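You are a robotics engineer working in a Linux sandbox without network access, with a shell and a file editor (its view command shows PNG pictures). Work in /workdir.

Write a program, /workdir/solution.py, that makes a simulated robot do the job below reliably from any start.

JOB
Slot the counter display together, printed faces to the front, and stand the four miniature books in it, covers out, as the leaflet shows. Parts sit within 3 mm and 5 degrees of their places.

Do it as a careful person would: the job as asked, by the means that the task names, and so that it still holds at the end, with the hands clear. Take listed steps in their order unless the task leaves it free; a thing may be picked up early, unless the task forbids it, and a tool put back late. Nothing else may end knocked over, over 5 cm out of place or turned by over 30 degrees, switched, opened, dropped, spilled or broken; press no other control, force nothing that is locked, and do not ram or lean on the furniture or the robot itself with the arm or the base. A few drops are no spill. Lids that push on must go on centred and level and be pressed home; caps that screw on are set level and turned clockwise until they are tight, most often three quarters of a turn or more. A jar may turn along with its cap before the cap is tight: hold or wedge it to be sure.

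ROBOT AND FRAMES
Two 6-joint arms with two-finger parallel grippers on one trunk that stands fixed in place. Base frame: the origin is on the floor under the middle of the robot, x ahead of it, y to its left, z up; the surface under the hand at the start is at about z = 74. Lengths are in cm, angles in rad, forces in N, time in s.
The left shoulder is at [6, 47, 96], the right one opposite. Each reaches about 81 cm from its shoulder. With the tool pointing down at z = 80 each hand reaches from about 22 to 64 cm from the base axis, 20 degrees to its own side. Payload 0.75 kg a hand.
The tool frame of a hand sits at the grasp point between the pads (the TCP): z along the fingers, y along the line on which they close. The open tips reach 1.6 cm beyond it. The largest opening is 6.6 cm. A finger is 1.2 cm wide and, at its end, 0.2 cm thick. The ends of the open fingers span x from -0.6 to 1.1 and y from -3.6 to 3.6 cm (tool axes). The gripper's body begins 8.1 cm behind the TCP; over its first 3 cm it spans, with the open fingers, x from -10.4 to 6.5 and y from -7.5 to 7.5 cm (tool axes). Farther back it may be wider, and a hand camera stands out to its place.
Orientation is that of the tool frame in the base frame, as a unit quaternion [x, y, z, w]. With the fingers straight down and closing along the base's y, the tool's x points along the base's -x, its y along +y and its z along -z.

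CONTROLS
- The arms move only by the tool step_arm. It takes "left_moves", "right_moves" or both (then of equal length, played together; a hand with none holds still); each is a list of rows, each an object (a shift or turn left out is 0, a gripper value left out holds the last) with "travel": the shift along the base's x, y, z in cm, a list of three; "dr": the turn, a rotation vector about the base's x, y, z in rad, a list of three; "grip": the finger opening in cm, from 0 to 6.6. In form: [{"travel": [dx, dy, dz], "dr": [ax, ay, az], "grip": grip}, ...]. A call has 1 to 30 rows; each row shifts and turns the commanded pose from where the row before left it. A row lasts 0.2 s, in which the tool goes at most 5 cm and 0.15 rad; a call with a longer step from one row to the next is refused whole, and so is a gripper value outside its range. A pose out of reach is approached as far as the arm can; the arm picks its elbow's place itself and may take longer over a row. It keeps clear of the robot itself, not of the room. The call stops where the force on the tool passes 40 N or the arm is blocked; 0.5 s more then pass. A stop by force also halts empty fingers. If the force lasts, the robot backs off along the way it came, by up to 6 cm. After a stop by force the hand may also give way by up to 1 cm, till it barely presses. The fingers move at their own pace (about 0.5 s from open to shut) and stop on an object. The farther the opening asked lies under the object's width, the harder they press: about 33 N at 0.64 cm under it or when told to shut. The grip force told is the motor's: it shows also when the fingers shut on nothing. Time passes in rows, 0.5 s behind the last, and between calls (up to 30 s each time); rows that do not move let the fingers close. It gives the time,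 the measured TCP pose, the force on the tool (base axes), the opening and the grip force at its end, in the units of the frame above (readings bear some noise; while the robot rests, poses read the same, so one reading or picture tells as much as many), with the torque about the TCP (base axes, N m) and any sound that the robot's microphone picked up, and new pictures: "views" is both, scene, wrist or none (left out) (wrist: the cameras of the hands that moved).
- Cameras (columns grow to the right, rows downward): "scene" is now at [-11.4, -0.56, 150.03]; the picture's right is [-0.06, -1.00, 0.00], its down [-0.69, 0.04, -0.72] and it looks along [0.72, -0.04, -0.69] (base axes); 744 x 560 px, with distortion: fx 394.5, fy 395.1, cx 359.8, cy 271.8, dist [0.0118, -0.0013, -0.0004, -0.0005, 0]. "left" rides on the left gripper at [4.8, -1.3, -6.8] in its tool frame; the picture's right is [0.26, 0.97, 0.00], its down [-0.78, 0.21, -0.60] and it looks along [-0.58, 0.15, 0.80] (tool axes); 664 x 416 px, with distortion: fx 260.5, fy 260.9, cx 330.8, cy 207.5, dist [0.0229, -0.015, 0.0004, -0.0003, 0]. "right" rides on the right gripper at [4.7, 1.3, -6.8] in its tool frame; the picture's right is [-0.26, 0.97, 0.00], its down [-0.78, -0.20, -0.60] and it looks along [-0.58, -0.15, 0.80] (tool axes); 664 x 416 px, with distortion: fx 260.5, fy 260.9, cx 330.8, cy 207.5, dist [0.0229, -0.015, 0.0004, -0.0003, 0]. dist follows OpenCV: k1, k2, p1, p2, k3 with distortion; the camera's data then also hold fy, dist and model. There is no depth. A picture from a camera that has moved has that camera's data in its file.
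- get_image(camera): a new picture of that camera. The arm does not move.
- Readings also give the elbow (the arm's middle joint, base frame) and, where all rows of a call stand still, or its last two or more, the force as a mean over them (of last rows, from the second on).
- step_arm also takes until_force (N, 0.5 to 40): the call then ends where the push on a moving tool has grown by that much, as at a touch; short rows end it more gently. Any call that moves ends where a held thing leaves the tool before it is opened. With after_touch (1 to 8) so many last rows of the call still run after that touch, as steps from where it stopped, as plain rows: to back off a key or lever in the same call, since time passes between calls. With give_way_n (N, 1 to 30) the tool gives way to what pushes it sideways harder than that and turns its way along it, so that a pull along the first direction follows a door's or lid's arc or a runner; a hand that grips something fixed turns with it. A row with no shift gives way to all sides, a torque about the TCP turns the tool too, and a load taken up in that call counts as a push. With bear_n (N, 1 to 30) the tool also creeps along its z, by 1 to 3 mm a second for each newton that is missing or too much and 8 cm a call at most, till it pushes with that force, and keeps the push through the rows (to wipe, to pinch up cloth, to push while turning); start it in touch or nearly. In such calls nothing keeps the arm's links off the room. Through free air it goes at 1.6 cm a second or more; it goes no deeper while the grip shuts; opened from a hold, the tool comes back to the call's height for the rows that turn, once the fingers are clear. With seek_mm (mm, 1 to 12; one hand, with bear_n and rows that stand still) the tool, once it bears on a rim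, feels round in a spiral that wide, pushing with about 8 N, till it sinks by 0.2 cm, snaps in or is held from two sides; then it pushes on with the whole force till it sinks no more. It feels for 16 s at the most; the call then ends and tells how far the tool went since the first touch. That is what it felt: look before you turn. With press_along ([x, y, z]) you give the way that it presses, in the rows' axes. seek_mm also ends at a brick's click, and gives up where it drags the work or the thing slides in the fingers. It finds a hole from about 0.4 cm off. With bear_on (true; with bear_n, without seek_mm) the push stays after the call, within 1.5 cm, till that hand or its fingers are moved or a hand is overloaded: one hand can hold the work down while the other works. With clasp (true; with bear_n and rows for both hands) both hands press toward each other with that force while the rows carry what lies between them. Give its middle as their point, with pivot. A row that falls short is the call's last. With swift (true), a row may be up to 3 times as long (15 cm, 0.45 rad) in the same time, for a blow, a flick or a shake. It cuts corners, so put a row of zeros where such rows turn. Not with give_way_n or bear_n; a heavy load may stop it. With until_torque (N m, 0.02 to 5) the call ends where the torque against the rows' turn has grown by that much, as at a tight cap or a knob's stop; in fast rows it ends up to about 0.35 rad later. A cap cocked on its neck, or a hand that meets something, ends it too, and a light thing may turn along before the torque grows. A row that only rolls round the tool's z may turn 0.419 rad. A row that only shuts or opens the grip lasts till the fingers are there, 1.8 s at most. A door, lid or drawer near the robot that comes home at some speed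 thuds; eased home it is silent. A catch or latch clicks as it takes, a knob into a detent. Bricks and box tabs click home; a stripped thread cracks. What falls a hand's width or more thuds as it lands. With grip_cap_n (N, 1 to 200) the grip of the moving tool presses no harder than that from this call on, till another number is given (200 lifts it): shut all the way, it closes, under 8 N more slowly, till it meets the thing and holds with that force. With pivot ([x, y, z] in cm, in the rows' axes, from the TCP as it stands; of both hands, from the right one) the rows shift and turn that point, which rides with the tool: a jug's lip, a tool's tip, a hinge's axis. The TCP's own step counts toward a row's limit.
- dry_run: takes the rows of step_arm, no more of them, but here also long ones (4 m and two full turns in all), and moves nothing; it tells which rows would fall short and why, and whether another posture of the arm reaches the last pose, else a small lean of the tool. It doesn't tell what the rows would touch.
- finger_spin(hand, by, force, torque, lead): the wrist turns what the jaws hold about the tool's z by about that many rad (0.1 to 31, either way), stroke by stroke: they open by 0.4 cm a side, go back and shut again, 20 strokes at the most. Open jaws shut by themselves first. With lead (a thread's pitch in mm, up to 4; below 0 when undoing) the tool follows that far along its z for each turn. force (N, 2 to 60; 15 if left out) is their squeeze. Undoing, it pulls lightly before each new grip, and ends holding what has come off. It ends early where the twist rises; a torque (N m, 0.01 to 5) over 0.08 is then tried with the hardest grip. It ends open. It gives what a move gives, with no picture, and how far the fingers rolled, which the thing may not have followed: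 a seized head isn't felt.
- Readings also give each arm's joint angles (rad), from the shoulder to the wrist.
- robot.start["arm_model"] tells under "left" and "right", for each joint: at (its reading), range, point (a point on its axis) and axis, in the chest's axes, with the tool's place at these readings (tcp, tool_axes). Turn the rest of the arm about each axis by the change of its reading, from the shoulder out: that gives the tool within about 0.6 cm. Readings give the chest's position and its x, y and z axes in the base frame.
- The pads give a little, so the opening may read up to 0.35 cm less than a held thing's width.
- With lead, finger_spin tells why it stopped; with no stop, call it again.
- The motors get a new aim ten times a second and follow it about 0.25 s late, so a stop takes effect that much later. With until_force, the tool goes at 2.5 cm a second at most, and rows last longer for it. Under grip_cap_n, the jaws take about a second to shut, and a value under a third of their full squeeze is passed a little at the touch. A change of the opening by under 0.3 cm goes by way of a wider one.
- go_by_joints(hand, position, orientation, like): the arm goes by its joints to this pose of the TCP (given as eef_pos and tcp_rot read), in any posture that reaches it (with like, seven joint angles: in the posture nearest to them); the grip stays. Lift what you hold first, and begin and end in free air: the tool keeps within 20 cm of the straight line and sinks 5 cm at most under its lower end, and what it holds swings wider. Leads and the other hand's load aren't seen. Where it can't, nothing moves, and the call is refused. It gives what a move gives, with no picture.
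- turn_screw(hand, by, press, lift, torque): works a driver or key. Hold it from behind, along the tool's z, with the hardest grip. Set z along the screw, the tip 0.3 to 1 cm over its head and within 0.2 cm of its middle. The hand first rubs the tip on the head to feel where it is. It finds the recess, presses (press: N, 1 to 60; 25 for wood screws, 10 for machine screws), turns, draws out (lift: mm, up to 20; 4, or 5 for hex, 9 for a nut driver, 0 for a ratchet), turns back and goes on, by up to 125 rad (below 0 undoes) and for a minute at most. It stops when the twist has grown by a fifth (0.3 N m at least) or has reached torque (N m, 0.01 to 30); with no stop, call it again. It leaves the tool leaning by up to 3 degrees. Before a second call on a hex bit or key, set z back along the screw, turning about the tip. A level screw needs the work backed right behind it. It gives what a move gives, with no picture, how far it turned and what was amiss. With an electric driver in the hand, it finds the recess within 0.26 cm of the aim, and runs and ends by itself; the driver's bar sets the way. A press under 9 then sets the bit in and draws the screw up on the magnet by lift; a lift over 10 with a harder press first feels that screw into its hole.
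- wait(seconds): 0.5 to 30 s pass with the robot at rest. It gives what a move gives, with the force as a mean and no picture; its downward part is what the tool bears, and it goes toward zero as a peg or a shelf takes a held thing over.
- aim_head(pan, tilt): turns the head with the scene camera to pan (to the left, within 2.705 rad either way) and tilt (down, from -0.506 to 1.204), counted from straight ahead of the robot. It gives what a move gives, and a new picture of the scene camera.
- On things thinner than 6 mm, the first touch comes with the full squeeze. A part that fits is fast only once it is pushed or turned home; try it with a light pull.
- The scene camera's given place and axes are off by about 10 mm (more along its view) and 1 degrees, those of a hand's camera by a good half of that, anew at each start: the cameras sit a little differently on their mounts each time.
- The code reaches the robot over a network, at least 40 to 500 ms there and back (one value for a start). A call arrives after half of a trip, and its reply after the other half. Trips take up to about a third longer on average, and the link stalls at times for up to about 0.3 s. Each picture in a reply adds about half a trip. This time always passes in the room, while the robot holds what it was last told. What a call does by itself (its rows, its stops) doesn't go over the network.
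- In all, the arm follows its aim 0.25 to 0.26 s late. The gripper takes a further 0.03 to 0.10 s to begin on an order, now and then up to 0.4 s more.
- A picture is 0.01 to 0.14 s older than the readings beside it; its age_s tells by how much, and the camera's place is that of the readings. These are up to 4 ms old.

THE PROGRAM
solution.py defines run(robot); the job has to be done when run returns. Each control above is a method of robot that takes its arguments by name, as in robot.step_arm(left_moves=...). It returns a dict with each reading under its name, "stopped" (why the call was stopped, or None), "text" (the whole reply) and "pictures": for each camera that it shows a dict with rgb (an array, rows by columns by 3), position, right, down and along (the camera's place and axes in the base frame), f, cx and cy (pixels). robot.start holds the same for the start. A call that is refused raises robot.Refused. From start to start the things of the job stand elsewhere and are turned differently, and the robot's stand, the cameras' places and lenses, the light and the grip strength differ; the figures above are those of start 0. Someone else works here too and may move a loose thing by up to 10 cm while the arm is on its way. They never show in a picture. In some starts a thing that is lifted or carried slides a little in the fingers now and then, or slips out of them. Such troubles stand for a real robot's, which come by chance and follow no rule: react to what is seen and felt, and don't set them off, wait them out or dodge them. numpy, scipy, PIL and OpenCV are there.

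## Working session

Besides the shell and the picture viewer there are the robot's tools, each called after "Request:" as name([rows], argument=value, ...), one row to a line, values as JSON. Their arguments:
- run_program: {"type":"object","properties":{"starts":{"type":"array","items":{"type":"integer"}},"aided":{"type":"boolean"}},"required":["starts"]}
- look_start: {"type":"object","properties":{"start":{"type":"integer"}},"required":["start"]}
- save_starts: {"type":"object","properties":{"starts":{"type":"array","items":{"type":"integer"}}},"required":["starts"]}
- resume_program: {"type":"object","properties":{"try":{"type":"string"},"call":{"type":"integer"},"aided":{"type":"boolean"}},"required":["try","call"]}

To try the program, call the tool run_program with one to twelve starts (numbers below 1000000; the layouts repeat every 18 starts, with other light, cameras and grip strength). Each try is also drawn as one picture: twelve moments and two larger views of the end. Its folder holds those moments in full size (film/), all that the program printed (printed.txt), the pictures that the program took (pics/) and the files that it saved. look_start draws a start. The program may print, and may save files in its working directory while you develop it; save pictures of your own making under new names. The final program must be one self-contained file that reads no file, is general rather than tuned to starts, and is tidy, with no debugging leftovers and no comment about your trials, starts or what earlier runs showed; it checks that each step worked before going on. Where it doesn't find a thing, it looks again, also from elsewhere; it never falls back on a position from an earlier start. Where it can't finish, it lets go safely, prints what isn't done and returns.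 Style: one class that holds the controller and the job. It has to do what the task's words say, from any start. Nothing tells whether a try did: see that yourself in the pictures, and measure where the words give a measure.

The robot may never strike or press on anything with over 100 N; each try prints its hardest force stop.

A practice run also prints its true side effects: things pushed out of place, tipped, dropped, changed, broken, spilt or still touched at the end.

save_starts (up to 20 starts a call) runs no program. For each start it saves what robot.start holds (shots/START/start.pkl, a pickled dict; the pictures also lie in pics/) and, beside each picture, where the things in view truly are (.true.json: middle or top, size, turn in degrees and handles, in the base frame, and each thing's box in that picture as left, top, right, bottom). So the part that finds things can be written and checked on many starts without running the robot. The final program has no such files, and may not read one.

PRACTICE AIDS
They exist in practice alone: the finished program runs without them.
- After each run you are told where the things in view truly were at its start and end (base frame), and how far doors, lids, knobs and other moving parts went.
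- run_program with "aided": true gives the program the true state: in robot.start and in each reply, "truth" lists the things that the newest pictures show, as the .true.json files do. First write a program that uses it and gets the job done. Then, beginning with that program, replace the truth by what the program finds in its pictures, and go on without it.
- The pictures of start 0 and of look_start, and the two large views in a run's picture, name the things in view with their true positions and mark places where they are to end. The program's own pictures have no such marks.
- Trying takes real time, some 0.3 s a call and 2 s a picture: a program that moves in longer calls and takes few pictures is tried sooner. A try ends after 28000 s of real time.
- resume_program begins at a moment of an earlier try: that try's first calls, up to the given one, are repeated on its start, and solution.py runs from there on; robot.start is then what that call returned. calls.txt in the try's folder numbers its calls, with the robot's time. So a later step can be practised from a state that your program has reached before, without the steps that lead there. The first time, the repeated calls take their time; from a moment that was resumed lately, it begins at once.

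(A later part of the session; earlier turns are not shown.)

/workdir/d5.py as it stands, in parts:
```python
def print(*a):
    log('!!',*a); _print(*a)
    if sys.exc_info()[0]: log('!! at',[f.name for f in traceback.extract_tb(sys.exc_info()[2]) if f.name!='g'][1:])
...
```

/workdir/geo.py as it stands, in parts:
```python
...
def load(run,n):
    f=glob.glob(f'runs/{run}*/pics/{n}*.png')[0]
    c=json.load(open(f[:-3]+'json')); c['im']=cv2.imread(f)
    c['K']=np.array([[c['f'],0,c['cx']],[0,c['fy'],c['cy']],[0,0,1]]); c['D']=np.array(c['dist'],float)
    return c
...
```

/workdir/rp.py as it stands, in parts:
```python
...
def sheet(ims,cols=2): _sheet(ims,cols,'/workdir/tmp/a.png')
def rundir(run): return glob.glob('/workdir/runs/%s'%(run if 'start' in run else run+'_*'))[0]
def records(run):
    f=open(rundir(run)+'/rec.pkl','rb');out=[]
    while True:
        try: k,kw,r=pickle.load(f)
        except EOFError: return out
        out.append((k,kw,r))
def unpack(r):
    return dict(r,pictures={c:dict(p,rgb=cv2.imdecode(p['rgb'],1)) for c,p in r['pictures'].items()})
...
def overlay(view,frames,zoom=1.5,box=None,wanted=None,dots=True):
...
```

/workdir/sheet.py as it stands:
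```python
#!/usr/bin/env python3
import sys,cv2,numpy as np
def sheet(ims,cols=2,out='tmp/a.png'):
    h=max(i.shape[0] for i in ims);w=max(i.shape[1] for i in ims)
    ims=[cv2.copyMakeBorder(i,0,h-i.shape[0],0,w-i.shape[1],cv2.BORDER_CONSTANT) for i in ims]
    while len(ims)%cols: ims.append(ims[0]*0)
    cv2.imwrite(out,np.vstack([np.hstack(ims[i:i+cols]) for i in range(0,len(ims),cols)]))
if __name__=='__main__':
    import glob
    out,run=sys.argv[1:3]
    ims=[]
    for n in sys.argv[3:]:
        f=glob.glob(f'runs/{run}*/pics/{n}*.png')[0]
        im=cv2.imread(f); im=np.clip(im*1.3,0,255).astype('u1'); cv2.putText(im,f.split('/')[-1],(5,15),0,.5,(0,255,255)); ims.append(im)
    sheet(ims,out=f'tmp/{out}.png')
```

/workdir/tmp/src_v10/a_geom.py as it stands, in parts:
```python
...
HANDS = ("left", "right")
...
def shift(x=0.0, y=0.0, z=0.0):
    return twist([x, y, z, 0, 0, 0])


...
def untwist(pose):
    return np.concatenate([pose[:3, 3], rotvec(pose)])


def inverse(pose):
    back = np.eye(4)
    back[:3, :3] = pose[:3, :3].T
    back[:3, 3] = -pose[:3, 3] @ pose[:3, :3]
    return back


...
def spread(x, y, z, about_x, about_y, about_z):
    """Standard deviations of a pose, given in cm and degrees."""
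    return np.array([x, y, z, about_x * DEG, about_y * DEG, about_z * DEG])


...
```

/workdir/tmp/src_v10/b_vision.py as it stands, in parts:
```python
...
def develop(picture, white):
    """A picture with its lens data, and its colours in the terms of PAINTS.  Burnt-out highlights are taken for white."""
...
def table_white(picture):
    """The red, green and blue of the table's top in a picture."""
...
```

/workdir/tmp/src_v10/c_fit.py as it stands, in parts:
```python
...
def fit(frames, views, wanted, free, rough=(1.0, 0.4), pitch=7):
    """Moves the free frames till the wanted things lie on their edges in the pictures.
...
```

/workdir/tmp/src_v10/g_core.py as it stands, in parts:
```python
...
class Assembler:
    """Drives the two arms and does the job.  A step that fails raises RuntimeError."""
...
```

```bash
cd /workdir && python3 rp.py 031_start130 7 10 && cat src/c_fit.py
```

```text
# ---------------------------------------------------------------- fitting

def frame(pose, parent=None, shape=None):
    return Record(pose=pose, parent=parent, shape=shape)


def lineage(frames, name):
    return [] if name is None else [name] + lineage(frames, frames[name].parent)


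def placed(frames, name):
    """The pose of a frame in the base's axes."""
    return np.eye(4) if name is None else placed(frames, frames[name].parent) @ frames[name].pose


def attach(frames, name, parent):
    frames[name].pose = inverse(placed(frames, parent)) @ placed(frames, name)
    frames[name].parent = parent


def bodies_before(frames, camera, but=()):
    """The shapes of the things, with their poses in a camera's axes."""
    return {name: (part.shape, inverse(camera) @ placed(frames, name)) for name, part in frames.items() if part.shape and name not in but}


def slopes_of(frames, view, edges, free):
    """Pixels that each edge point moves along its normal with the free frames."""
    camera = placed(frames, view.camera)
    pull, spots = edge_pull(view, camera, edges.points, edges.normal), carry(camera, edges.points)
    names, owner = np.unique(edges.name, return_inverse=True)
    slopes = [np.zeros((len(pull), 0))]
    for name in free:
        pose = placed(frames, name)
        moved = np.array([name in lineage(frames, other) for other in names], float)[owner]
        moved -= name in lineage(frames, view.camera)
        slopes += [part @ pose[:3, :3] * moved[:, None] for part in (pull, np.cross(spots - pose[:3, 3], pull))]
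    return np.hstack(slopes)


def measure(frames, view, wanted, free, doubt, pitch):
    """Looks for the edges of the wanted things in one picture.

    doubt is a square root of the covariance of the free frames.  Where a hand
    is what is wanted, it is the outline of the camera's own fingers."""
    camera = placed(frames, view.camera)
    if wanted[0] in HANDS:
        edges, scores = finger_edges(view, inverse(frames[view.camera].pose), wanted[0]), finger_scores
    else:
        edges, scores = visible_edges(view, camera, bodies_before(frames, camera), wanted, pitch), edge_scores
    if not len(edges.name):
        return None
    slopes = slopes_of(frames, view, edges, free)
    reach = np.clip(2.5 * np.percentile(np.linalg.norm(slopes @ doubt, axis=1), 90) + 3, 4, 80)
    steps = np.arange(-np.ceil(3 * reach / view.aside) - 4, np.ceil(3 * reach / view.aside) + 5) * view.aside / 3
    pixels = project(view, edges.points)[:, None] + steps[:, None] * edges.normal[:, None]
    score = scores(view, edges, pixels) * within(view, pixels[:, 4:-4], 1)
    places, worth = edge_peaks(view, pixels, steps[4:-4], score)
    _, line, count = np.unique(edges.line, return_inverse=True, return_counts=True)
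    return Record(name=edges.name, slopes=slopes, steps=steps[4:-4], score=score, places=places,
                  worth=worth, weight=1 / np.sqrt(1 + count[line] / 4), edges=edges, view=view)


def rough_step(sights, step, offset, doubt, random):
    """Adds to a step, within doubt, what puts most edge points on edges, by ever narrower sampling."""
    rows = [np.abs(sight.slopes @ doubt).max(1) > 0.1 for sight in sights]
    parts = [(sight.slopes[chosen], sight.score[chosen].astype(np.float32), sight.weight[chosen], sight.steps)
             for sight, chosen in zip(sights, rows) if chosen.any()]
    if not parts:
        return step
    _, sizes, modes = np.linalg.svd(np.vstack([part[0] for part in parts]) @ doubt, full_matrices=False)
    modes = modes[sizes / np.sqrt(sum(map(np.sum, rows))) > 0.25]
    if not len(modes):
        return step
    doubt = doubt @ modes.T

    def merit(draws, root):
        total = -0.5 * ((draws + offset @ modes.T) ** 2).sum(1)
        for slopes, score, weight, steps in parts:
            stride = steps[1] - steps[0]
            blur = np.clip(0.3 * np.median(np.linalg.norm(slopes @ doubt @ root, axis=1)), 0.7, 5) / stride
            wide = cv2.GaussianBlur(cv2.dilate(score, np.ones((1, 2 * int(blur) + 1))), (6 * int(blur) + 3, 1), blur)
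            columns = ((slopes @ doubt @ draws.T + (slopes @ step - steps[0])[:, None]) / stride).astype(np.float32)
            lines = np.repeat(np.arange(len(score), dtype=np.float32)[:, None], len(draws), 1)
            total += weight @ cv2.remap(wide, columns, lines, cv2.INTER_LINEAR)
        return total

    ends = [np.zeros(len(modes))]
    for width in (1.4, 0.9, 0.4):
        mean, root = ends[0], np.eye(len(modes)) * width
        for _ in range(3 + len(modes)):
            draws = mean + random.standard_normal((40 + 50 * len(modes), len(modes))) @ root.T
            draws[0] = mean
            best = draws[np.argsort(-merit(draws, root))[:6 + 3 * len(modes)]]
            mean = best[:len(best) // 2].mean(0)
            root = np.linalg.cholesky(0.8 * np.cov(best.T).reshape(len(modes), -1) + 0.2 * root @ root.T)
        ends.append(mean)
    return step + doubt @ ends[np.argmax(merit(np.array(ends), 0 * root))]


def fine_step(sights, offset, sigma, widths):
    """The least-squares step onto the nearest edges, and its covariance."""
    slopes, places, worth, weight = (np.concatenate([getattr(sight, key) for sight in sights])
                                     for key in ("slopes", "places", "worth", "weight"))
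    slopes = slopes * sigma
    step = np.zeros(len(sigma))
    for width in widths:
        share = worth * np.exp(-0.5 * ((places - (slopes @ step)[:, None]) / width) ** 2)
        share /= share.sum(1, keepdims=True) + 0.08
        trust = (share * worth).sum(1) * weight ** 2 / (0.6 * width) ** 2
        aim = (share * places).sum(1) / (share.sum(1) + 1e-9)
        normal = slopes.T @ (slopes * trust[:, None]) + np.eye(len(sigma))
        step = np.linalg.solve(normal, slopes.T @ (trust * aim) - offset)
    return step * sigma, np.linalg.inv(normal) * np.outer(sigma, sigma)


def fit(frames, views, wanted, free, rough=(1.0, 0.4), pitch=7):
    """Moves the free frames till the wanted things lie on their edges in the pictures.

    free gives each frame's standard deviations about its own axes.  The result
    tells for each thing how many edge points should show, and what share does,
    in all pictures together and in the best one."""
    sigma = np.concatenate([np.maximum(free[name], 1e-6) for name in free])
    first = {name: frames[name].pose for name in free}
    moved, covariance = np.zeros(len(sigma)), np.diag(sigma ** 2)
    random = np.random.default_rng(0)
    stages = list(rough) + [(2.0, 1.6, 1.3, 1.1), (1.2, 1.0, 0.8, 0.8), (0.8, 0.7, 0.7)]
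    for stage in stages:
        doubt = np.diag(sigma) * (stage if np.isscalar(stage) else 0)
        sights = [measure(frames, view, wanted, free, doubt, pitch * (1.5 if np.isscalar(stage) else 1)) for view in views]
        sights = [sight for sight in sights if sight]
        if not sights:
            nothing = dict.fromkeys(wanted, 0)
            return Record(count=nothing, share=nothing, best=nothing, sigma=free)
        if np.isscalar(stage):
            step = np.zeros(len(sigma))
            for own in np.arange(len(sigma)).reshape(-1, 6):
                step = rough_step(sights, step, (moved / sigma)[own] * stage, doubt[:, own], random)
        else:
            step, covariance = fine_step(sights, moved / sigma, sigma, stage)
        moved += step
        for name, six in zip(free, moved.reshape(-1, 6)):
            frames[name].pose = first[name] @ twist(six)
    result = Record(count={}, share={}, best={}, sigma=dict(zip(free, np.sqrt(np.diag(covariance)).reshape(-1, 6))))
    worths = [(sight.worth * (np.abs(sight.places - (sight.slopes @ step)[:, None]) < 1.3)).max(1) for sight in sights]
    for name in wanted:
        counts = np.array([np.sum(sight.name == name) for sight in sights])
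        hits = np.array([np.minimum(worth[sight.name == name] / 0.4, 1).sum() for sight, worth in zip(sights, worths)])
        result.count[name], result.share[name] = counts.sum(), hits.sum() / max(counts.sum(), 1)
        result.best[name] = np.max(hits / np.maximum(counts, 25))
    return result
```

View /workdir/tmp/a.png

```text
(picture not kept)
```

```bash
cd /workdir && cat src/b_vision.py src/e_search.py
```

```text
# ---------------------------------------------------------------- pictures

def colours_of(logs):
    """Brightness, redness and blueness, from the logarithms of red, green and blue."""
    return cv2.transform(logs, np.array([[1 / 3, 1 / 3, 1 / 3], [1, -1, 0], [-0.5, -0.5, 1]], np.float32))


def develop(picture, white):
    """A picture with its lens data, and its colours in the terms of PAINTS.  Burnt-out highlights are taken for white."""
    rgb = picture["rgb"].astype(np.float32)
    logs = np.log(rgb / np.float32(white) + 0.02)
    logs = np.where(rgb >= 253, logs.max(2, keepdims=True), logs)
    return Record(rgb=rgb, colours=colours_of(logs), size=np.array(rgb.shape[1::-1]),
                  focal=np.array([picture["f"], picture.get("fy", picture["f"])]),
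                  centre=np.array([picture["cx"], picture["cy"]]),
                  dist=np.array(picture.get("dist", np.zeros(5)), float), maps={})


def table_white(picture):
    """The red, green and blue of the table's top in a picture."""
    view = develop(picture, 255)
    pixels = project(view, carry(inverse(camera_pose(picture)), corners(range(34, 68), range(-55, 56), [TABLE_Z])))
    spots = lookup(cv2.blur(view.rgb, (5, 5)), pixels[within(view, pixels, 5), None])
    logs, sound = np.log(spots[:, 0] + 1), spots.max((1, 2)) < 251
    if sound.sum() < 100:
        raise RuntimeError("the table is not to be seen")
    colours = colours_of(logs[:, None])[:, 0]
    grey = bright = sound & (colours[:, 0] >= np.percentile(colours[sound, 0], 55))
    for reach in (0.2, 0.1, 0.05):
        apart = np.hypot(*(colours[:, 1:] - np.median(colours[grey, 1:], 0)).T)
        grey = bright & (apart <= max(reach, np.percentile(apart[bright], 10)))
    return np.exp(np.percentile(colours[grey | ~sound, 0], 50) + np.median(logs[grey] - colours[grey, :1], 0))


def camera_pose(picture):
    pose = np.eye(4)
    axes = np.array([picture["right"], picture["down"], picture["along"]], float).T
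    pose[:3, :3] = Rotation.from_matrix(axes).as_matrix()
    pose[:3, 3] = picture["position"]
    return pose


def project(view, points):
    """The pixels of points that are given in the camera's axes."""
    flat = points[..., :2] / np.maximum(points[..., 2:], 0.05)
    x, y = flat[..., 0], flat[..., 1]
    square = np.minimum(x * x + y * y, 3.0)
    k1, k2, p1, p2 = view.dist[:4]
    bent = flat * (1 + square * (k1 + k2 * square))[..., None]
    bent[..., 0] += 2 * p1 * np.clip(x * y, -2, 2) + p2 * (square + 2 * np.minimum(x * x, 3))
    bent[..., 1] += 2 * p2 * np.clip(x * y, -2, 2) + p1 * (square + 2 * np.minimum(y * y, 3))
    return bent * view.focal + view.centre


def within(view, pixels, margin):
    return np.all((pixels > margin) & (pixels < view.size - 1 - margin), axis=-1)


def lookup(image, pixels):
    pixels = pixels.astype(np.float32)
    return cv2.remap(image, pixels[..., 0], pixels[..., 1], cv2.INTER_LINEAR, borderMode=cv2.BORDER_REPLICATE)


def hull_mask(view, hulls):
    """Where convex things, given by their corners in the camera's axes, show."""
    mask = np.zeros(view.size[::-1], np.uint8)
    steps = np.linspace(0, 1, 9)[:, None, None, None]
    for hull in hulls:
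        if hull[:, 2].min() < 1:
            hull = (hull[:, None] * steps + hull[None] * (1 - steps)).reshape(-1, 3)
        hull = hull[hull[:, 2] > 0.4]
        if len(hull) > 2:
            outline = cv2.convexHull(np.round(project(view, hull)).astype(np.int32))
            cv2.fillConvexPoly(mask, outline, 1)
    return mask


def table_front(view, camera):
    """The x of the table's near edge, where the picture first becomes as light and grey as the table's top."""
    xs, ys = np.arange(18, 44, 0.25), np.arange(-45, 46, 1.5)
    pixels = project(view, carry(inverse(camera), corners(xs, ys, [TABLE_Z]))).reshape(len(xs), len(ys), 2)
    colours = lookup(view.colours, pixels)
    top = np.mean((colours[..., 0] > -0.25) & (np.linalg.norm(colours[..., 1:], axis=2) < 0.08), axis=1)
    if top.max() < 0.25:
        raise RuntimeError("the table is not to be seen")
    return xs[np.argmax(top > 0.5 * top.max())]


def cast(bodies, camera, rays, front=0.0):
    """The depth and the expected colour of what rays (x, y, 1) meet first.

    bodies are pairs of a shape and its pose in the camera's axes.  The table begins at x = front."""
    up = camera[2, :3]
    slope = rays @ up
    depth = np.where(slope < -1e-3, (TABLE_Z - camera[2, 3]) / np.minimum(slope, -1e-3), 1e4)
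    spot = camera[:2, 3] + depth[:, None] * (rays @ camera[:2, :3].T)
    on_table = (spot[:, 0] > front) & (spot[:, 0] < 90) & (np.abs(spot[:, 1]) < 70)
    colour = np.where(on_table[:, None], PAINTS["table"], PAINTS["room"])
    for shape, pose in bodies:
        quads, normals = carry(pose, shape.quads), shape.normals @ pose[:3, :3].T
        offsets = np.einsum("fi,fi->f", quads[:, 0], normals)
        facing = np.flatnonzero((offsets < 0) & (quads[..., 2].max(1) > 0))
        chosen = np.arange(len(rays))
        if len(facing) and quads[..., 2].min() > 0.1:
            flat = (quads[..., :2] / quads[..., 2:]).reshape(-1, 2)
            chosen = np.flatnonzero(np.all((rays[:, :2] >= flat.min(0)) & (rays[:, :2] <= flat.max(0)), 1))
        if not len(facing) or not len(chosen):
            continue
        quads = quads[facing]
        walls = np.cross(np.roll(quads, -1, 1), quads).transpose(1, 2, 0)
        ray, face = np.nonzero((rays[chosen] @ walls).min(0) >= 0)
        ray, face = chosen[ray], facing[face]
        far = offsets[face] / np.minimum(np.einsum("ni,ni->n", rays[ray], normals[face]), -1e-9)
        order = np.argsort(-far)
        order = order[far[order] < depth[ray[order]]]
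        ray, face = ray[order], face[order]
        depth[ray] = far[order]
        colour[ray] = shape.paints[face]
        colour[ray, 0] -= SHADE * (1 - np.maximum(normals[face] @ up, -0.3))
    return depth, colour


def image_normals(view, points, ways):
    """The normals of edges in the picture, and their pixels for each cm."""
    run = (ways[:, :2] - points[:, :2] / points[:, 2:] * ways[:, 2:]) / points[:, 2:] * view.focal[0]
    pace = np.linalg.norm(run, axis=1) + 1e-6
    return np.c_[run[:, 1], -run[:, 0]] / pace[:, None], pace


def visible_edges(view, camera, bodies, wanted, pitch):
    """Points on the edges of the wanted bodies that the camera should see.

    They lie about pitch pixels apart and come with the colours that are to be
    expected before and behind the edge."""
    found = []
    for number, name in enumerate(wanted):
        shape, pose = bodies[name]
        points = carry(pose, shape.points)
        normal, pace = image_normals(view, points, shape.ways @ pose[:3, :3].T)
        stride = 2 ** np.clip(np.round(np.log2(pitch / (pace * SPACING))), 0, np.where(shape.printed, 2, 6))
        legible = points @ pose[:3, 1] / (points ** 2).sum(1) * view.focal[0] > 2.5 * view.aside
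        keep = ((shape.order % stride == 0) & (legible | ~shape.printed) & (points[:, 2] > 2)
                & within(view, project(view, points), 3))
        found.append([column[keep] for column in (np.full(len(keep), name), shape.line + 1000 * number,
                                                  points, normal, shape.printed)])
    name, line, points, normal, printed = columns = [np.concatenate(column) for column in zip(*found)]
    if len(name):
        keep = lookup(view.hidden, project(view, points)[:, None])[:, 0] == 0
        keep &= cast(bodies.values(), camera, points / points[:, 2:])[0] > points[:, 2] - 0.03
        name, line, points, normal, printed = (column[keep] for column in columns)
    rays, beside = points / points[:, 2:], np.c_[normal, np.zeros(len(name))] * view.aside / view.focal[0]
    before, behind = np.split(cast(bodies.values(), camera, np.vstack([rays - beside, rays + beside]), view.front)[1], 2)
    for owner in np.unique(name[printed]):
        dots = printed & (name == owner)
        behind[dots], before[dots] = (tone(paint, 0) for paint in bodies[owner][0].dot_paints)
    keep = np.linalg.norm((behind - before) * [LIGHT, 1, 1], axis=1) > 0.08
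    return Record(name=name[keep], line=line[keep], points=points[keep], normal=normal[keep],
                  before=before[keep], behind=behind[keep])


def edge_scores(view, edges, pixels):
    """How well the picture shows each expected edge at pixels along its normal."""
    weights = np.array([LIGHT, 1, 1], np.float32)
    along_edge = edges.normal[:, None, ::-1] * [1.0, -1.0]
    line = sum(lookup(view.colours, pixels + step * along_edge) for step in (-1, 0, 1)) / 3 * weights
    line = cv2.blur(line, (3, 1))
    before, behind = line[:, :-8], line[:, 8:]
    want_before, want_behind = ((side * weights).astype(np.float32)[:, None] for side in (edges.before, edges.behind))
    want, rise = want_behind - want_before, behind - before
    size = np.linalg.norm(want, axis=2)
    along = np.maximum((rise * want).sum(2) / size, 0)
    agree = along / (np.linalg.norm(rise, axis=2) + 0.01)
    off = np.array([before - want_before, behind - want_behind])
    off[..., 0] -= np.clip(off[..., 0].mean(0), -1.3 * LIGHT, 0)
    misfit = (off ** 2).sum((0, 3)) / (0.1 + 0.25 * size) ** 2
    score = np.tanh(along / (0.05 + 0.3 * size)) * agree ** 2 / (1 + (misfit / 3) ** 2)
    return score * (lookup(view.hidden, pixels[:, 4:-4]) == 0)


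def finger_edges(view, tool, hand):
    """Points on the outline of the camera's own fingers, with outward normals."""
    points, ways, inner, line = finger_shape(view.gap)
    points = carry(tool, points)
    normal, _ = image_normals(view, points, ways @ tool[:3, :3].T)
    outward = project(view, points) - project(view, carry(tool, inner))
    normal *= np.sign((outward * normal).sum(1))[:, None]
    return Record(name=np.full(len(points), hand), line=line, points=points, normal=normal)


def finger_scores(view, edges, pixels):
    """How well a black finger ends at pixels along each normal."""
    line = cv2.blur(lookup(view.colours, pixels), (3, 1))
    before, behind = line[:, :-8], line[:, 8:]
    black = (before[..., 0] < -0.9) & (np.linalg.norm(before[..., 1:], axis=2) < 0.3)
    return black * np.tanh(np.maximum(behind[..., 0] - np.maximum(before[..., 0], -1.7), 0) / 0.6)


def edge_peaks(view, pixels, steps, score):
    """The places where the colour changes most steeply, with their scores."""
    raw = cv2.blur(lookup(view.rgb, pixels), (3, 1))
    steep = np.linalg.norm(raw[:, 5:-3] - raw[:, 3:-5], axis=2)
    left, middle, right = steep[:, :-2], steep[:, 1:-1], steep[:, 2:]
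    fine = 0.5 * (left - right) / np.minimum(left - 2 * middle + right, -1e-3)
    places = steps[1:-1] + (steps[1] - steps[0]) * np.clip(fine, -0.5, 0.5)
    worth = score[:, 1:-1] * (middle > left) * (middle >= right) * middle / (middle + 2)
    best = np.argsort(-worth, axis=1)[:, :4]
    return np.take_along_axis(places, best, 1), np.take_along_axis(worth, best, 1)


def edge_pull(view, camera, points, normal):
    """Pixels along the normal for each cm that points move along the base's axes."""
    sideways = normal * view.focal / points[:, 2:]
    inward = -(sideways * points[:, :2]).sum(1) / points[:, 2]
    return np.c_[sideways, inward] @ camera[:3, :3].T


# ---------------------------------------------------------------- searching

def likeness(colours, want):
    """From 0 to 1, how well colours go with an expected one."""
    slack = 0.035 + 0.22 * np.hypot(want[1], want[2])
    return np.exp(-0.5 * (((colours - want) / [0.5, slack, slack]) ** 2).sum(-1))


def paint_map(view, paint, up):
    """For each pixel, what speaks for or against a face with this paint.  A book's glossy cover is paler where it faces up."""
    if (paint, up) not in view.maps:
        sheen = 0.2 * up * any(paint == PAINTS[book] for book in BOOKS)
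        alike = likeness(view.colours, np.array(paint) * (1 - sheen) - [SHADE * (1 - up), 0, 0])
        bare = np.exp(-0.5 * (view.colours[..., 1:] ** 2).sum(2) / 0.035 ** 2)
        worth = 0.35 if paint == PAINTS["pages"] else 1.0
        score = worth * np.minimum(1.5 * alike, 1) - (1 - alike) * (0.2 + 0.8 * bare)
        view.maps[paint, up] = np.pad(np.where(view.hidden, 0, score), 1).astype(np.float32)
    return view.maps[paint, up]


def skin(pieces, count):
    """Points spread over shapes at their poses, with their normals and paints."""
    quads = np.vstack([carry(pose, shape.quads) for shape, pose in pieces])
    normals = np.vstack([shape.normals @ pose[:3, :3].T for shape, pose in pieces])
    paints = np.vstack([shape.paints for shape, _ in pieces])
    areas = np.concatenate([shape.areas for shape, _ in pieces])
    face = np.searchsorted(np.cumsum(areas), (np.arange(count) + 0.5) / count * areas.sum())
    u, v = (np.outer([0.7549, 0.5698], np.arange(count)) % 1)[..., None]
    a, b, c, d = quads[face].transpose(1, 0, 2)
    return (a + u * (b - a)) * (1 - v) + (d + u * (c - d)) * v, normals[face], paints[face]


def colour_match(view, camera, surface, stance, spots, least):
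    """How well a picture shows a surface's colours, in this stance, at each of the spots.  No pixel counts under least."""
    points, normals, paints = surface
    normals, back = normals @ stance[:3, :3].T, inverse(camera)
    kinds, kind = np.unique(np.c_[paints, normals[:, 2] > 0.6], axis=0, return_inverse=True)
    total = np.zeros(len(spots))
    for number, (*paint, up) in enumerate(kinds):
        chosen = (kind.ravel() == number) & (normals[:, 2] > -0.6)
        seen = (carry(back, spots)[:, None] + carry(stance, points[chosen]) @ camera[:3, :3]).astype(np.float32)
        weight = -np.einsum("spi,pi->sp", seen, normals[chosen] @ camera[:3, :3]) / np.linalg.norm(seen, axis=2)
        pixels = seen[..., :2] / np.maximum(seen[..., 2:], 0.1) * view.focal + view.centre + 1.5
        column, row = np.clip(pixels, 0, view.size + 1).astype(int).transpose(2, 0, 1)
        total += (np.maximum(paint_map(view, tuple(paint), up)[row, column], least) * np.maximum(weight, 0)).sum(1)
    return 4 * total / len(points)


def search(frames, views, group, ways, xs, ys, height):
    """The best few places for a thing with all that stands in it, as matches and poses.

    Each of the ways to stand is tried all over the ranges of x and y, raised by
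    what the function height gives for the ground there.  A picture in which
    other things hide a place has no say in it."""
    shape = frames[group[0]].shape
    pieces = [(frames[name].shape, inverse(placed(frames, group[0])) @ placed(frames, name)) for name in group]
    surface = skin(pieces, 240 * min(len(pieces), 2))
    pitch = min(1.2, np.sort(shape.high - shape.low)[1] / 8)

    def matches(spots, ways, least=-1.0):
        spots[:, 2] = height(spots)
        total = np.zeros((len(ways), len(spots)))
        for view in views:
            camera = placed(frames, view.camera)
            points = carry(inverse(camera), np.vstack([spots + [0, 0, rise] for rise in (2, shape.high[2])]))
            depth = cast(bodies_before(frames, camera, group).values(), camera, points / np.maximum(points[:, 2:], 0.1))[0]
            clear = (depth > points[:, 2] - 5).reshape(2, -1).any(0)
            if clear.any():
                total[:, clear] += [colour_match(view, camera, surface, way, spots[clear], least) for way in ways]
        return total / len(views)

    spots = corners(np.arange(*xs, 3 * pitch), np.arange(*ys, 3 * pitch), [0])
    rough = matches(spots, ways[::max(1, len(ways) // 4)], -0.1 if group[0] in BOOKS else -1.0)
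    spots = spots[np.argsort(-rough.max(0))[:16]]
    spots = (spots[:, None] + corners([-pitch, 0, pitch], [-pitch, 0, pitch], [0])).reshape(-1, 3)
    match = matches(spots, ways)
    best = []
    for stance, spot in zip(*np.unravel_index(np.argsort(-match, axis=None)[:400], match.shape)):
        pose = shift(*spots[spot]) @ ways[stance]
        box = carry(pose, corners(*zip(shape.low, shape.high)))
        if len(best) < 4 and all(np.linalg.norm(box[:, None] - other, axis=2).min(1).max() > 2 * pitch for *_, other in best):
            best.append((match[stance, spot], pose, box))
    return [entry[:2] for entry in best]


def stances(shape, yaws, tilts=((0, 0),)):
    """Poses of a shape, tilted about x and y and then turned, with its middle over the origin and its lowest corner on the ground."""
    poses = np.array([turn(z=yaw) @ turn(y=about_y) @ turn(x=about_x) for about_x, about_y in tilts for yaw in yaws])
    poses[:, :2, 3] = -poses[:, :2, 2] * shape.high[2] / 2
    poses[:, 2, 3] = -(poses[:, 2, :3] @ corners(*zip(shape.low, shape.high)).T).min(1)
    return poses


def level(pose):
    return abs(pose[2, 2]) > np.cos(2 * DEG)


def half_turns(shape):
    """What turns a shape back to front, and what turns it upside down, in its own place."""
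    return turn(z=180), shift(z=shape.high[2]) @ turn(x=180)


def glimpse(frames, view, pose, spots, normal):
    """The colours at spots on a face at this pose, and how well each of them shows."""
    camera = placed(frames, view.camera)
    pose = inverse(camera) @ pose
    points = carry(pose, spots)
    pixels = project(view, points)
    open_by = -(pose[:3, :3] @ normal) @ points.T / (points ** 2).sum(1) * view.focal[0]
    shown = (within(view, pixels, 3) & (points[:, 2] > 2) & (open_by > 1.2)
             & (lookup(view.hidden, pixels[:, None])[:, 0] == 0))
    if shown.any():
        points = points[shown]
        shown[shown] = cast(bodies_before(frames, camera).values(), camera, points / points[:, 2:])[0] > points[:, 2] - 0.1
    return lookup(view.colours, pixels[:, None])[:, 0], shown * np.minimum(open_by / 3, 2)


def facing_vote(frames, view, name):
    """Above zero where a thing's marks show it as it is, below where it is back to front."""
    shape, pose = frames[name].shape, placed(frames, name)
    spots, normal, *paints = shape.marks
    leanings = []
    for way in (pose, pose @ half_turns(shape)[0]):
        colours, weights = glimpse(frames, view, way, spots, normal)
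        first, second = (tone(paint, way[2, :3] @ normal) * [LIGHT, 1, 1] for paint in paints)
        share = (colours * [LIGHT, 1, 1] - second) @ (first - second) / np.sum((first - second) ** 2)
        leanings.append(np.mean(weights * np.clip(2.5 * (share - 0.3), -0.85, 0.85)))
    return leanings[0] - leanings[1]


def title_vote(frames, view, name):
    """Above zero where a thing shows lettering in its title's place, below where it does so upside down."""
    shape, pose = frames[name].shape, placed(frames, name)
    if shape.title is None:
        return 0.0
    halves = [glimpse(frames, view, way, shape.title, shape.marks[1]) for way in (pose, pose @ half_turns(shape)[1])]
    weights = np.minimum(halves[0][1], halves[1][1])
    weights = np.minimum(weights[1:], weights[:-1]) * (np.diff(shape.title[:, 1]) == 0)
    upper, lower = (np.mean(weights * np.abs(np.diff(colours[:, 0]))) for colours, _ in halves)
    return weights.mean() * (upper - lower) / (upper + lower + 0.03)
```

```bash
cd /workdir && cat > t63.py <<'EOF'
from rp import *
def cal(run,show=False):
    rec=records(run); start=unpack(rec[0][2]); out=[];ims=[]
    a=Assembler(Record(start=start))
    for h in HANDS:
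        i=next(i for i,r in enumerate(rec) if r[0]=='get_image' and r[1]['camera']==h); pic=unpack(rec[i][2])['pictures'][h]
        gap=[r[2][h+'_finger_gap'] for r in rec[:i] if h+'_finger_gap' in r[2]][-1]
        w=table_white(pic); views=[]
        for p,g in ((start['pictures'][h],start[h+'_finger_gap']),(pic,gap)):
            v=develop(p,w); v.camera,v.aside,v.gap=h+' eye',2.0,g; views.append(v)
        b=a.frames[h+' eye'].pose
        r=fit(a.frames,views,[h],{h+' eye':spread(.5,.5,.5,.45,.45,.45)},(1,.4,.15))
        out.append('%s %.2f %s sig %s'%(h[0],r.share[h],untwist(inverse(b)@a.frames[h+' eye'].pose)*[1,1,1,57,57,57],r.sigma[h+' eye'][:3]))
        for v in views:
            v.hidden=np.zeros(v.size[::-1],'u1'); ims.append(overlay(v,a.frames,1.2,None,[h]))
    print(run,*out)
    if show: sheet(ims,2)
if __name__=='__main__':
    for d in sorted(glob.glob('/workdir/runs/031_*')): cal(d.split('/')[-1],'130' in d)
EOF
python3 t63.py
```

```text
031_start124 l 0.99 [ 0.15 -0.13 -0.05 -0.56  0.31 -0.04] sig [0.03 0.02 0.01] r 0.99 [-0.15 -0.43 -0.49  0.05 -0.04 -0.14] sig [0.04 0.03 0.01]
031_start125 l 0.98 [-0.52 -0.02  0.85 -0.42 -0.29  0.69] sig [0.02 0.02 0.01] r 0.99 [-0.08 -0.22  0.04  0.02 -0.12  0.55] sig [0.03 0.02 0.01]
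031_start126 l 0.97 [ 0.39  0.35  0.35 -0.03  0.12  0.27] sig [0.03 0.02 0.01] r 0.97 [ 0.01 -0.09  0.37  0.21  0.03 -0.77] sig [0.03 0.02 0.01]
031_start127 l 0.98 [ 0.23  0.04 -0.04 -0.32  0.4  -0.19] sig [0.03 0.02 0.01] r 0.97 [ 0.1   0.57  0.24 -0.97 -0.46 -0.54] sig [0.02 0.02 0.01]
031_start128 l 0.99 [-0.37  0.63 -0.25 -0.39  0.19 -0.33] sig [0.03 0.02 0.01] r 0.99 [-0.42 -0.75  0.12 -0.24 -0.17 -0.06] sig [0.03 0.02 0.01]
031_start129 l 0.99 [ 0.1  -0.27  0.34 -0.05 -0.02  0.19] sig [0.03 0.02 0.01] r 0.97 [-0.11 -0.02 -0.31 -0.33  0.11  0.3 ] sig [0.03 0.03 0.01]
031_start130 l 0.96 [ 0.38  0.09  0.36  0.09  0.53 -0.01] sig [0.03 0.02 0.01] r 0.61 [ 0.69  1.41 -0.42 -0.02 -0.28 -0.91] sig [0.04 0.04 0.07]
031_start131 l 0.99 [ 0.36  0.23 -1.36  0.31  0.23  0.18] sig [0.04 0.03 0.02] r 0.98 [-0.03  0.4  -0.01 -0.23 -0.29  0.44] sig [0.03 0.02 0.01]
031_start132 l 0.97 [-0.28 -0.38  1.26 -0.03 -0.48  0.  ] sig [0.02 0.02 0.01] r 0.98 [ 0.48 -0.03 -0.21 -0.33  0.05  0.68] sig [0.03 0.02 0.01]
031_start133 l 0.94 [ 0.14  0.08  1.72 -0.28 -0.13  0.19] sig [0.02 0.01 0.01] r 0.98 [ 0.32 -0.14 -0.13 -0.4  -0.4   0.05] sig [0.03 0.02 0.01]
031_start134 l 0.97 [-0.06 -0.07  0.21 -0.3  -0.07  0.35] sig [0.03 0.02 0.01] r 0.99 [ 0.18  0.17 -0.18 -0.2  -0.3   0.36] sig [0.03 0.02 0.01]
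031_start135 l 0.95 [ 0.09  0.37 -0.37 -0.67  0.16  0.3 ] sig [0.03 0.03 0.01] r 0.98 [-0.8   0.21  0.41 -0.41  0.21 -0.05] sig [0.03 0.02 0.01]
```

View /workdir/tmp/a.png

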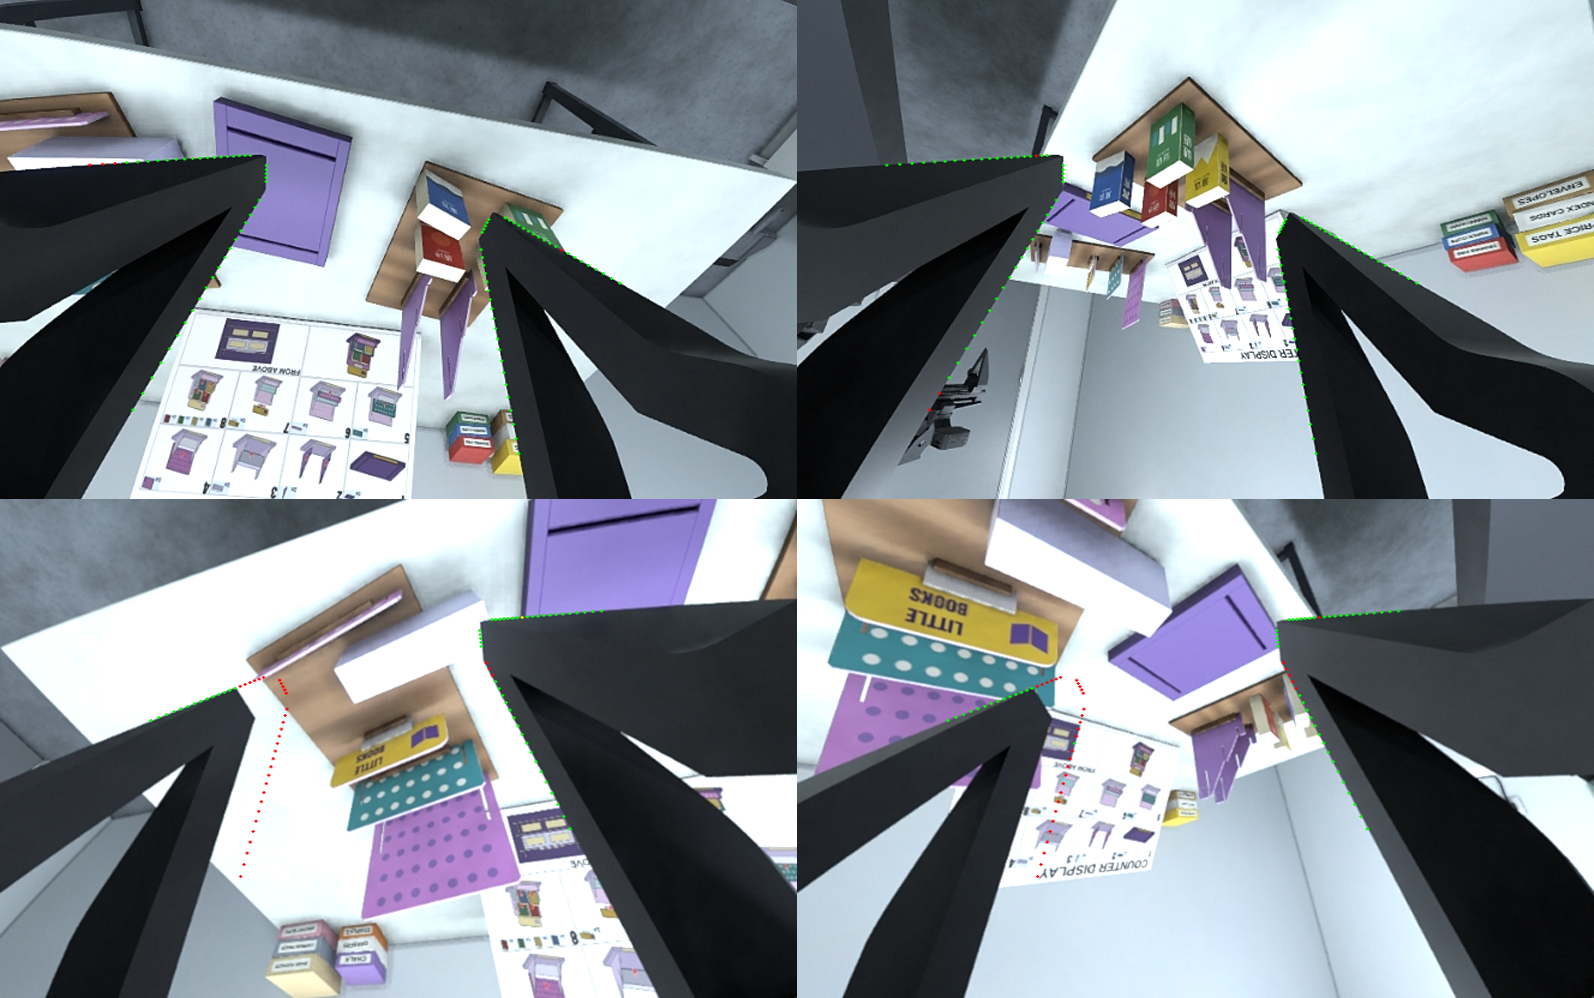

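```bash
cd /workdir && cat > t64.py <<'EOF'
from rp import *
def views_of(run):
    f=open(rundir(run)+'/rec.pkl','rb'); rec=[pickle.load(f) for _ in range(12)]
    start=unpack(rec[0][2]); a=Assembler(Record(start=start)); V={}
    for h in HANDS:
        i=next(i for i,r in enumerate(rec) if r[0]=='get_image' and r[1]['camera']==h); pic=unpack(rec[i][2])['pictures'][h]
        gap=[r[2][h+'_finger_gap'] for r in rec[:i] if h+'_finger_gap' in r[2]][-1]
        w=table_white(pic); views=[]
        for p,g in ((start['pictures'][h],start[h+'_finger_gap']),(pic,gap)):
            v=develop(p,w); v.camera,v.aside,v.gap=h+' eye',2.0,g; views.append(v)
        V[h]=views
    return a,V
R=[]
for d in sorted(glob.glob('/workdir/runs/02[346789]_*')+glob.glob('/workdir/runs/031_*'))[int(sys.argv[1])::2]:
    run=d.split('/')[-1]
    try: a,V=views_of(run)
    except Exception as e: print(run,repr(e)); continue
    for h in HANDS:
        b=a.frames[h+' eye'].pose; res=[]
        for sz,z in ((.5,0),(.9,0),(.9,1.2),(.9,-1.2)):
            a.frames[h+' eye'].pose=b@shift(z=z)
            r=fit(a.frames,V[h],[h],{h+' eye':spread(.5,.5,sz,.45,.45,.45)},(1,.4,.15))
            res.append((r.share[h],*untwist(inverse(b)@a.frames[h+' eye'].pose)*[1,1,1,57,57,57]))
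        res=np.array(res); R.append(res)
        if res[:,0].min()<.9 or np.ptp(res[:,1:4],axis=0).max()>.1: print(run,h,res[:,0],res[res[:,0].argmax(),1:],np.ptp(res[:,1:4],axis=0),flush=True)
R=np.array(R); best=R[np.arange(len(R)),R[:,:,0].argmax(1)]; print(len(R),best.std(0),np.abs(best).max(0),np.sort(best[:,0])[:8])
EOF
(python3 t64.py 0 > tmp/c0.txt & python3 t64.py 1 > tmp/c1.txt; wait); cat tmp/c0.txt tmp/c1.txt
```

```text
023_start41 left [0.69 0.93 0.93 0.69] [ 0.32  0.6   1.82 -0.06  0.64 -0.38] [0.16 0.16 0.51]
027_start86 left [0.69 0.93 0.93 0.69] [-0.84 -0.51  1.72  0.68 -0.17 -0.2 ] [0.12 0.12 0.33]
031_start130 right [0.61 0.97 0.97 0.23] [ 1.03  0.64  1.29 -0.23 -0.1   0.12] [0.75 0.77 2.02]
80 [0.02 0.36 0.31 0.73 0.32 0.33 0.33] [1.   1.03 0.75 1.92 0.9  0.95 0.77] [0.93 0.93 0.93 0.95 0.95 0.96 0.96 0.96]
80 [0.01 0.37 0.31 0.7  0.33 0.34 0.33] [1.   0.8  0.85 1.74 0.97 0.79 0.83] [0.94 0.95 0.95 0.95 0.95 0.95 0.95 0.95]
```

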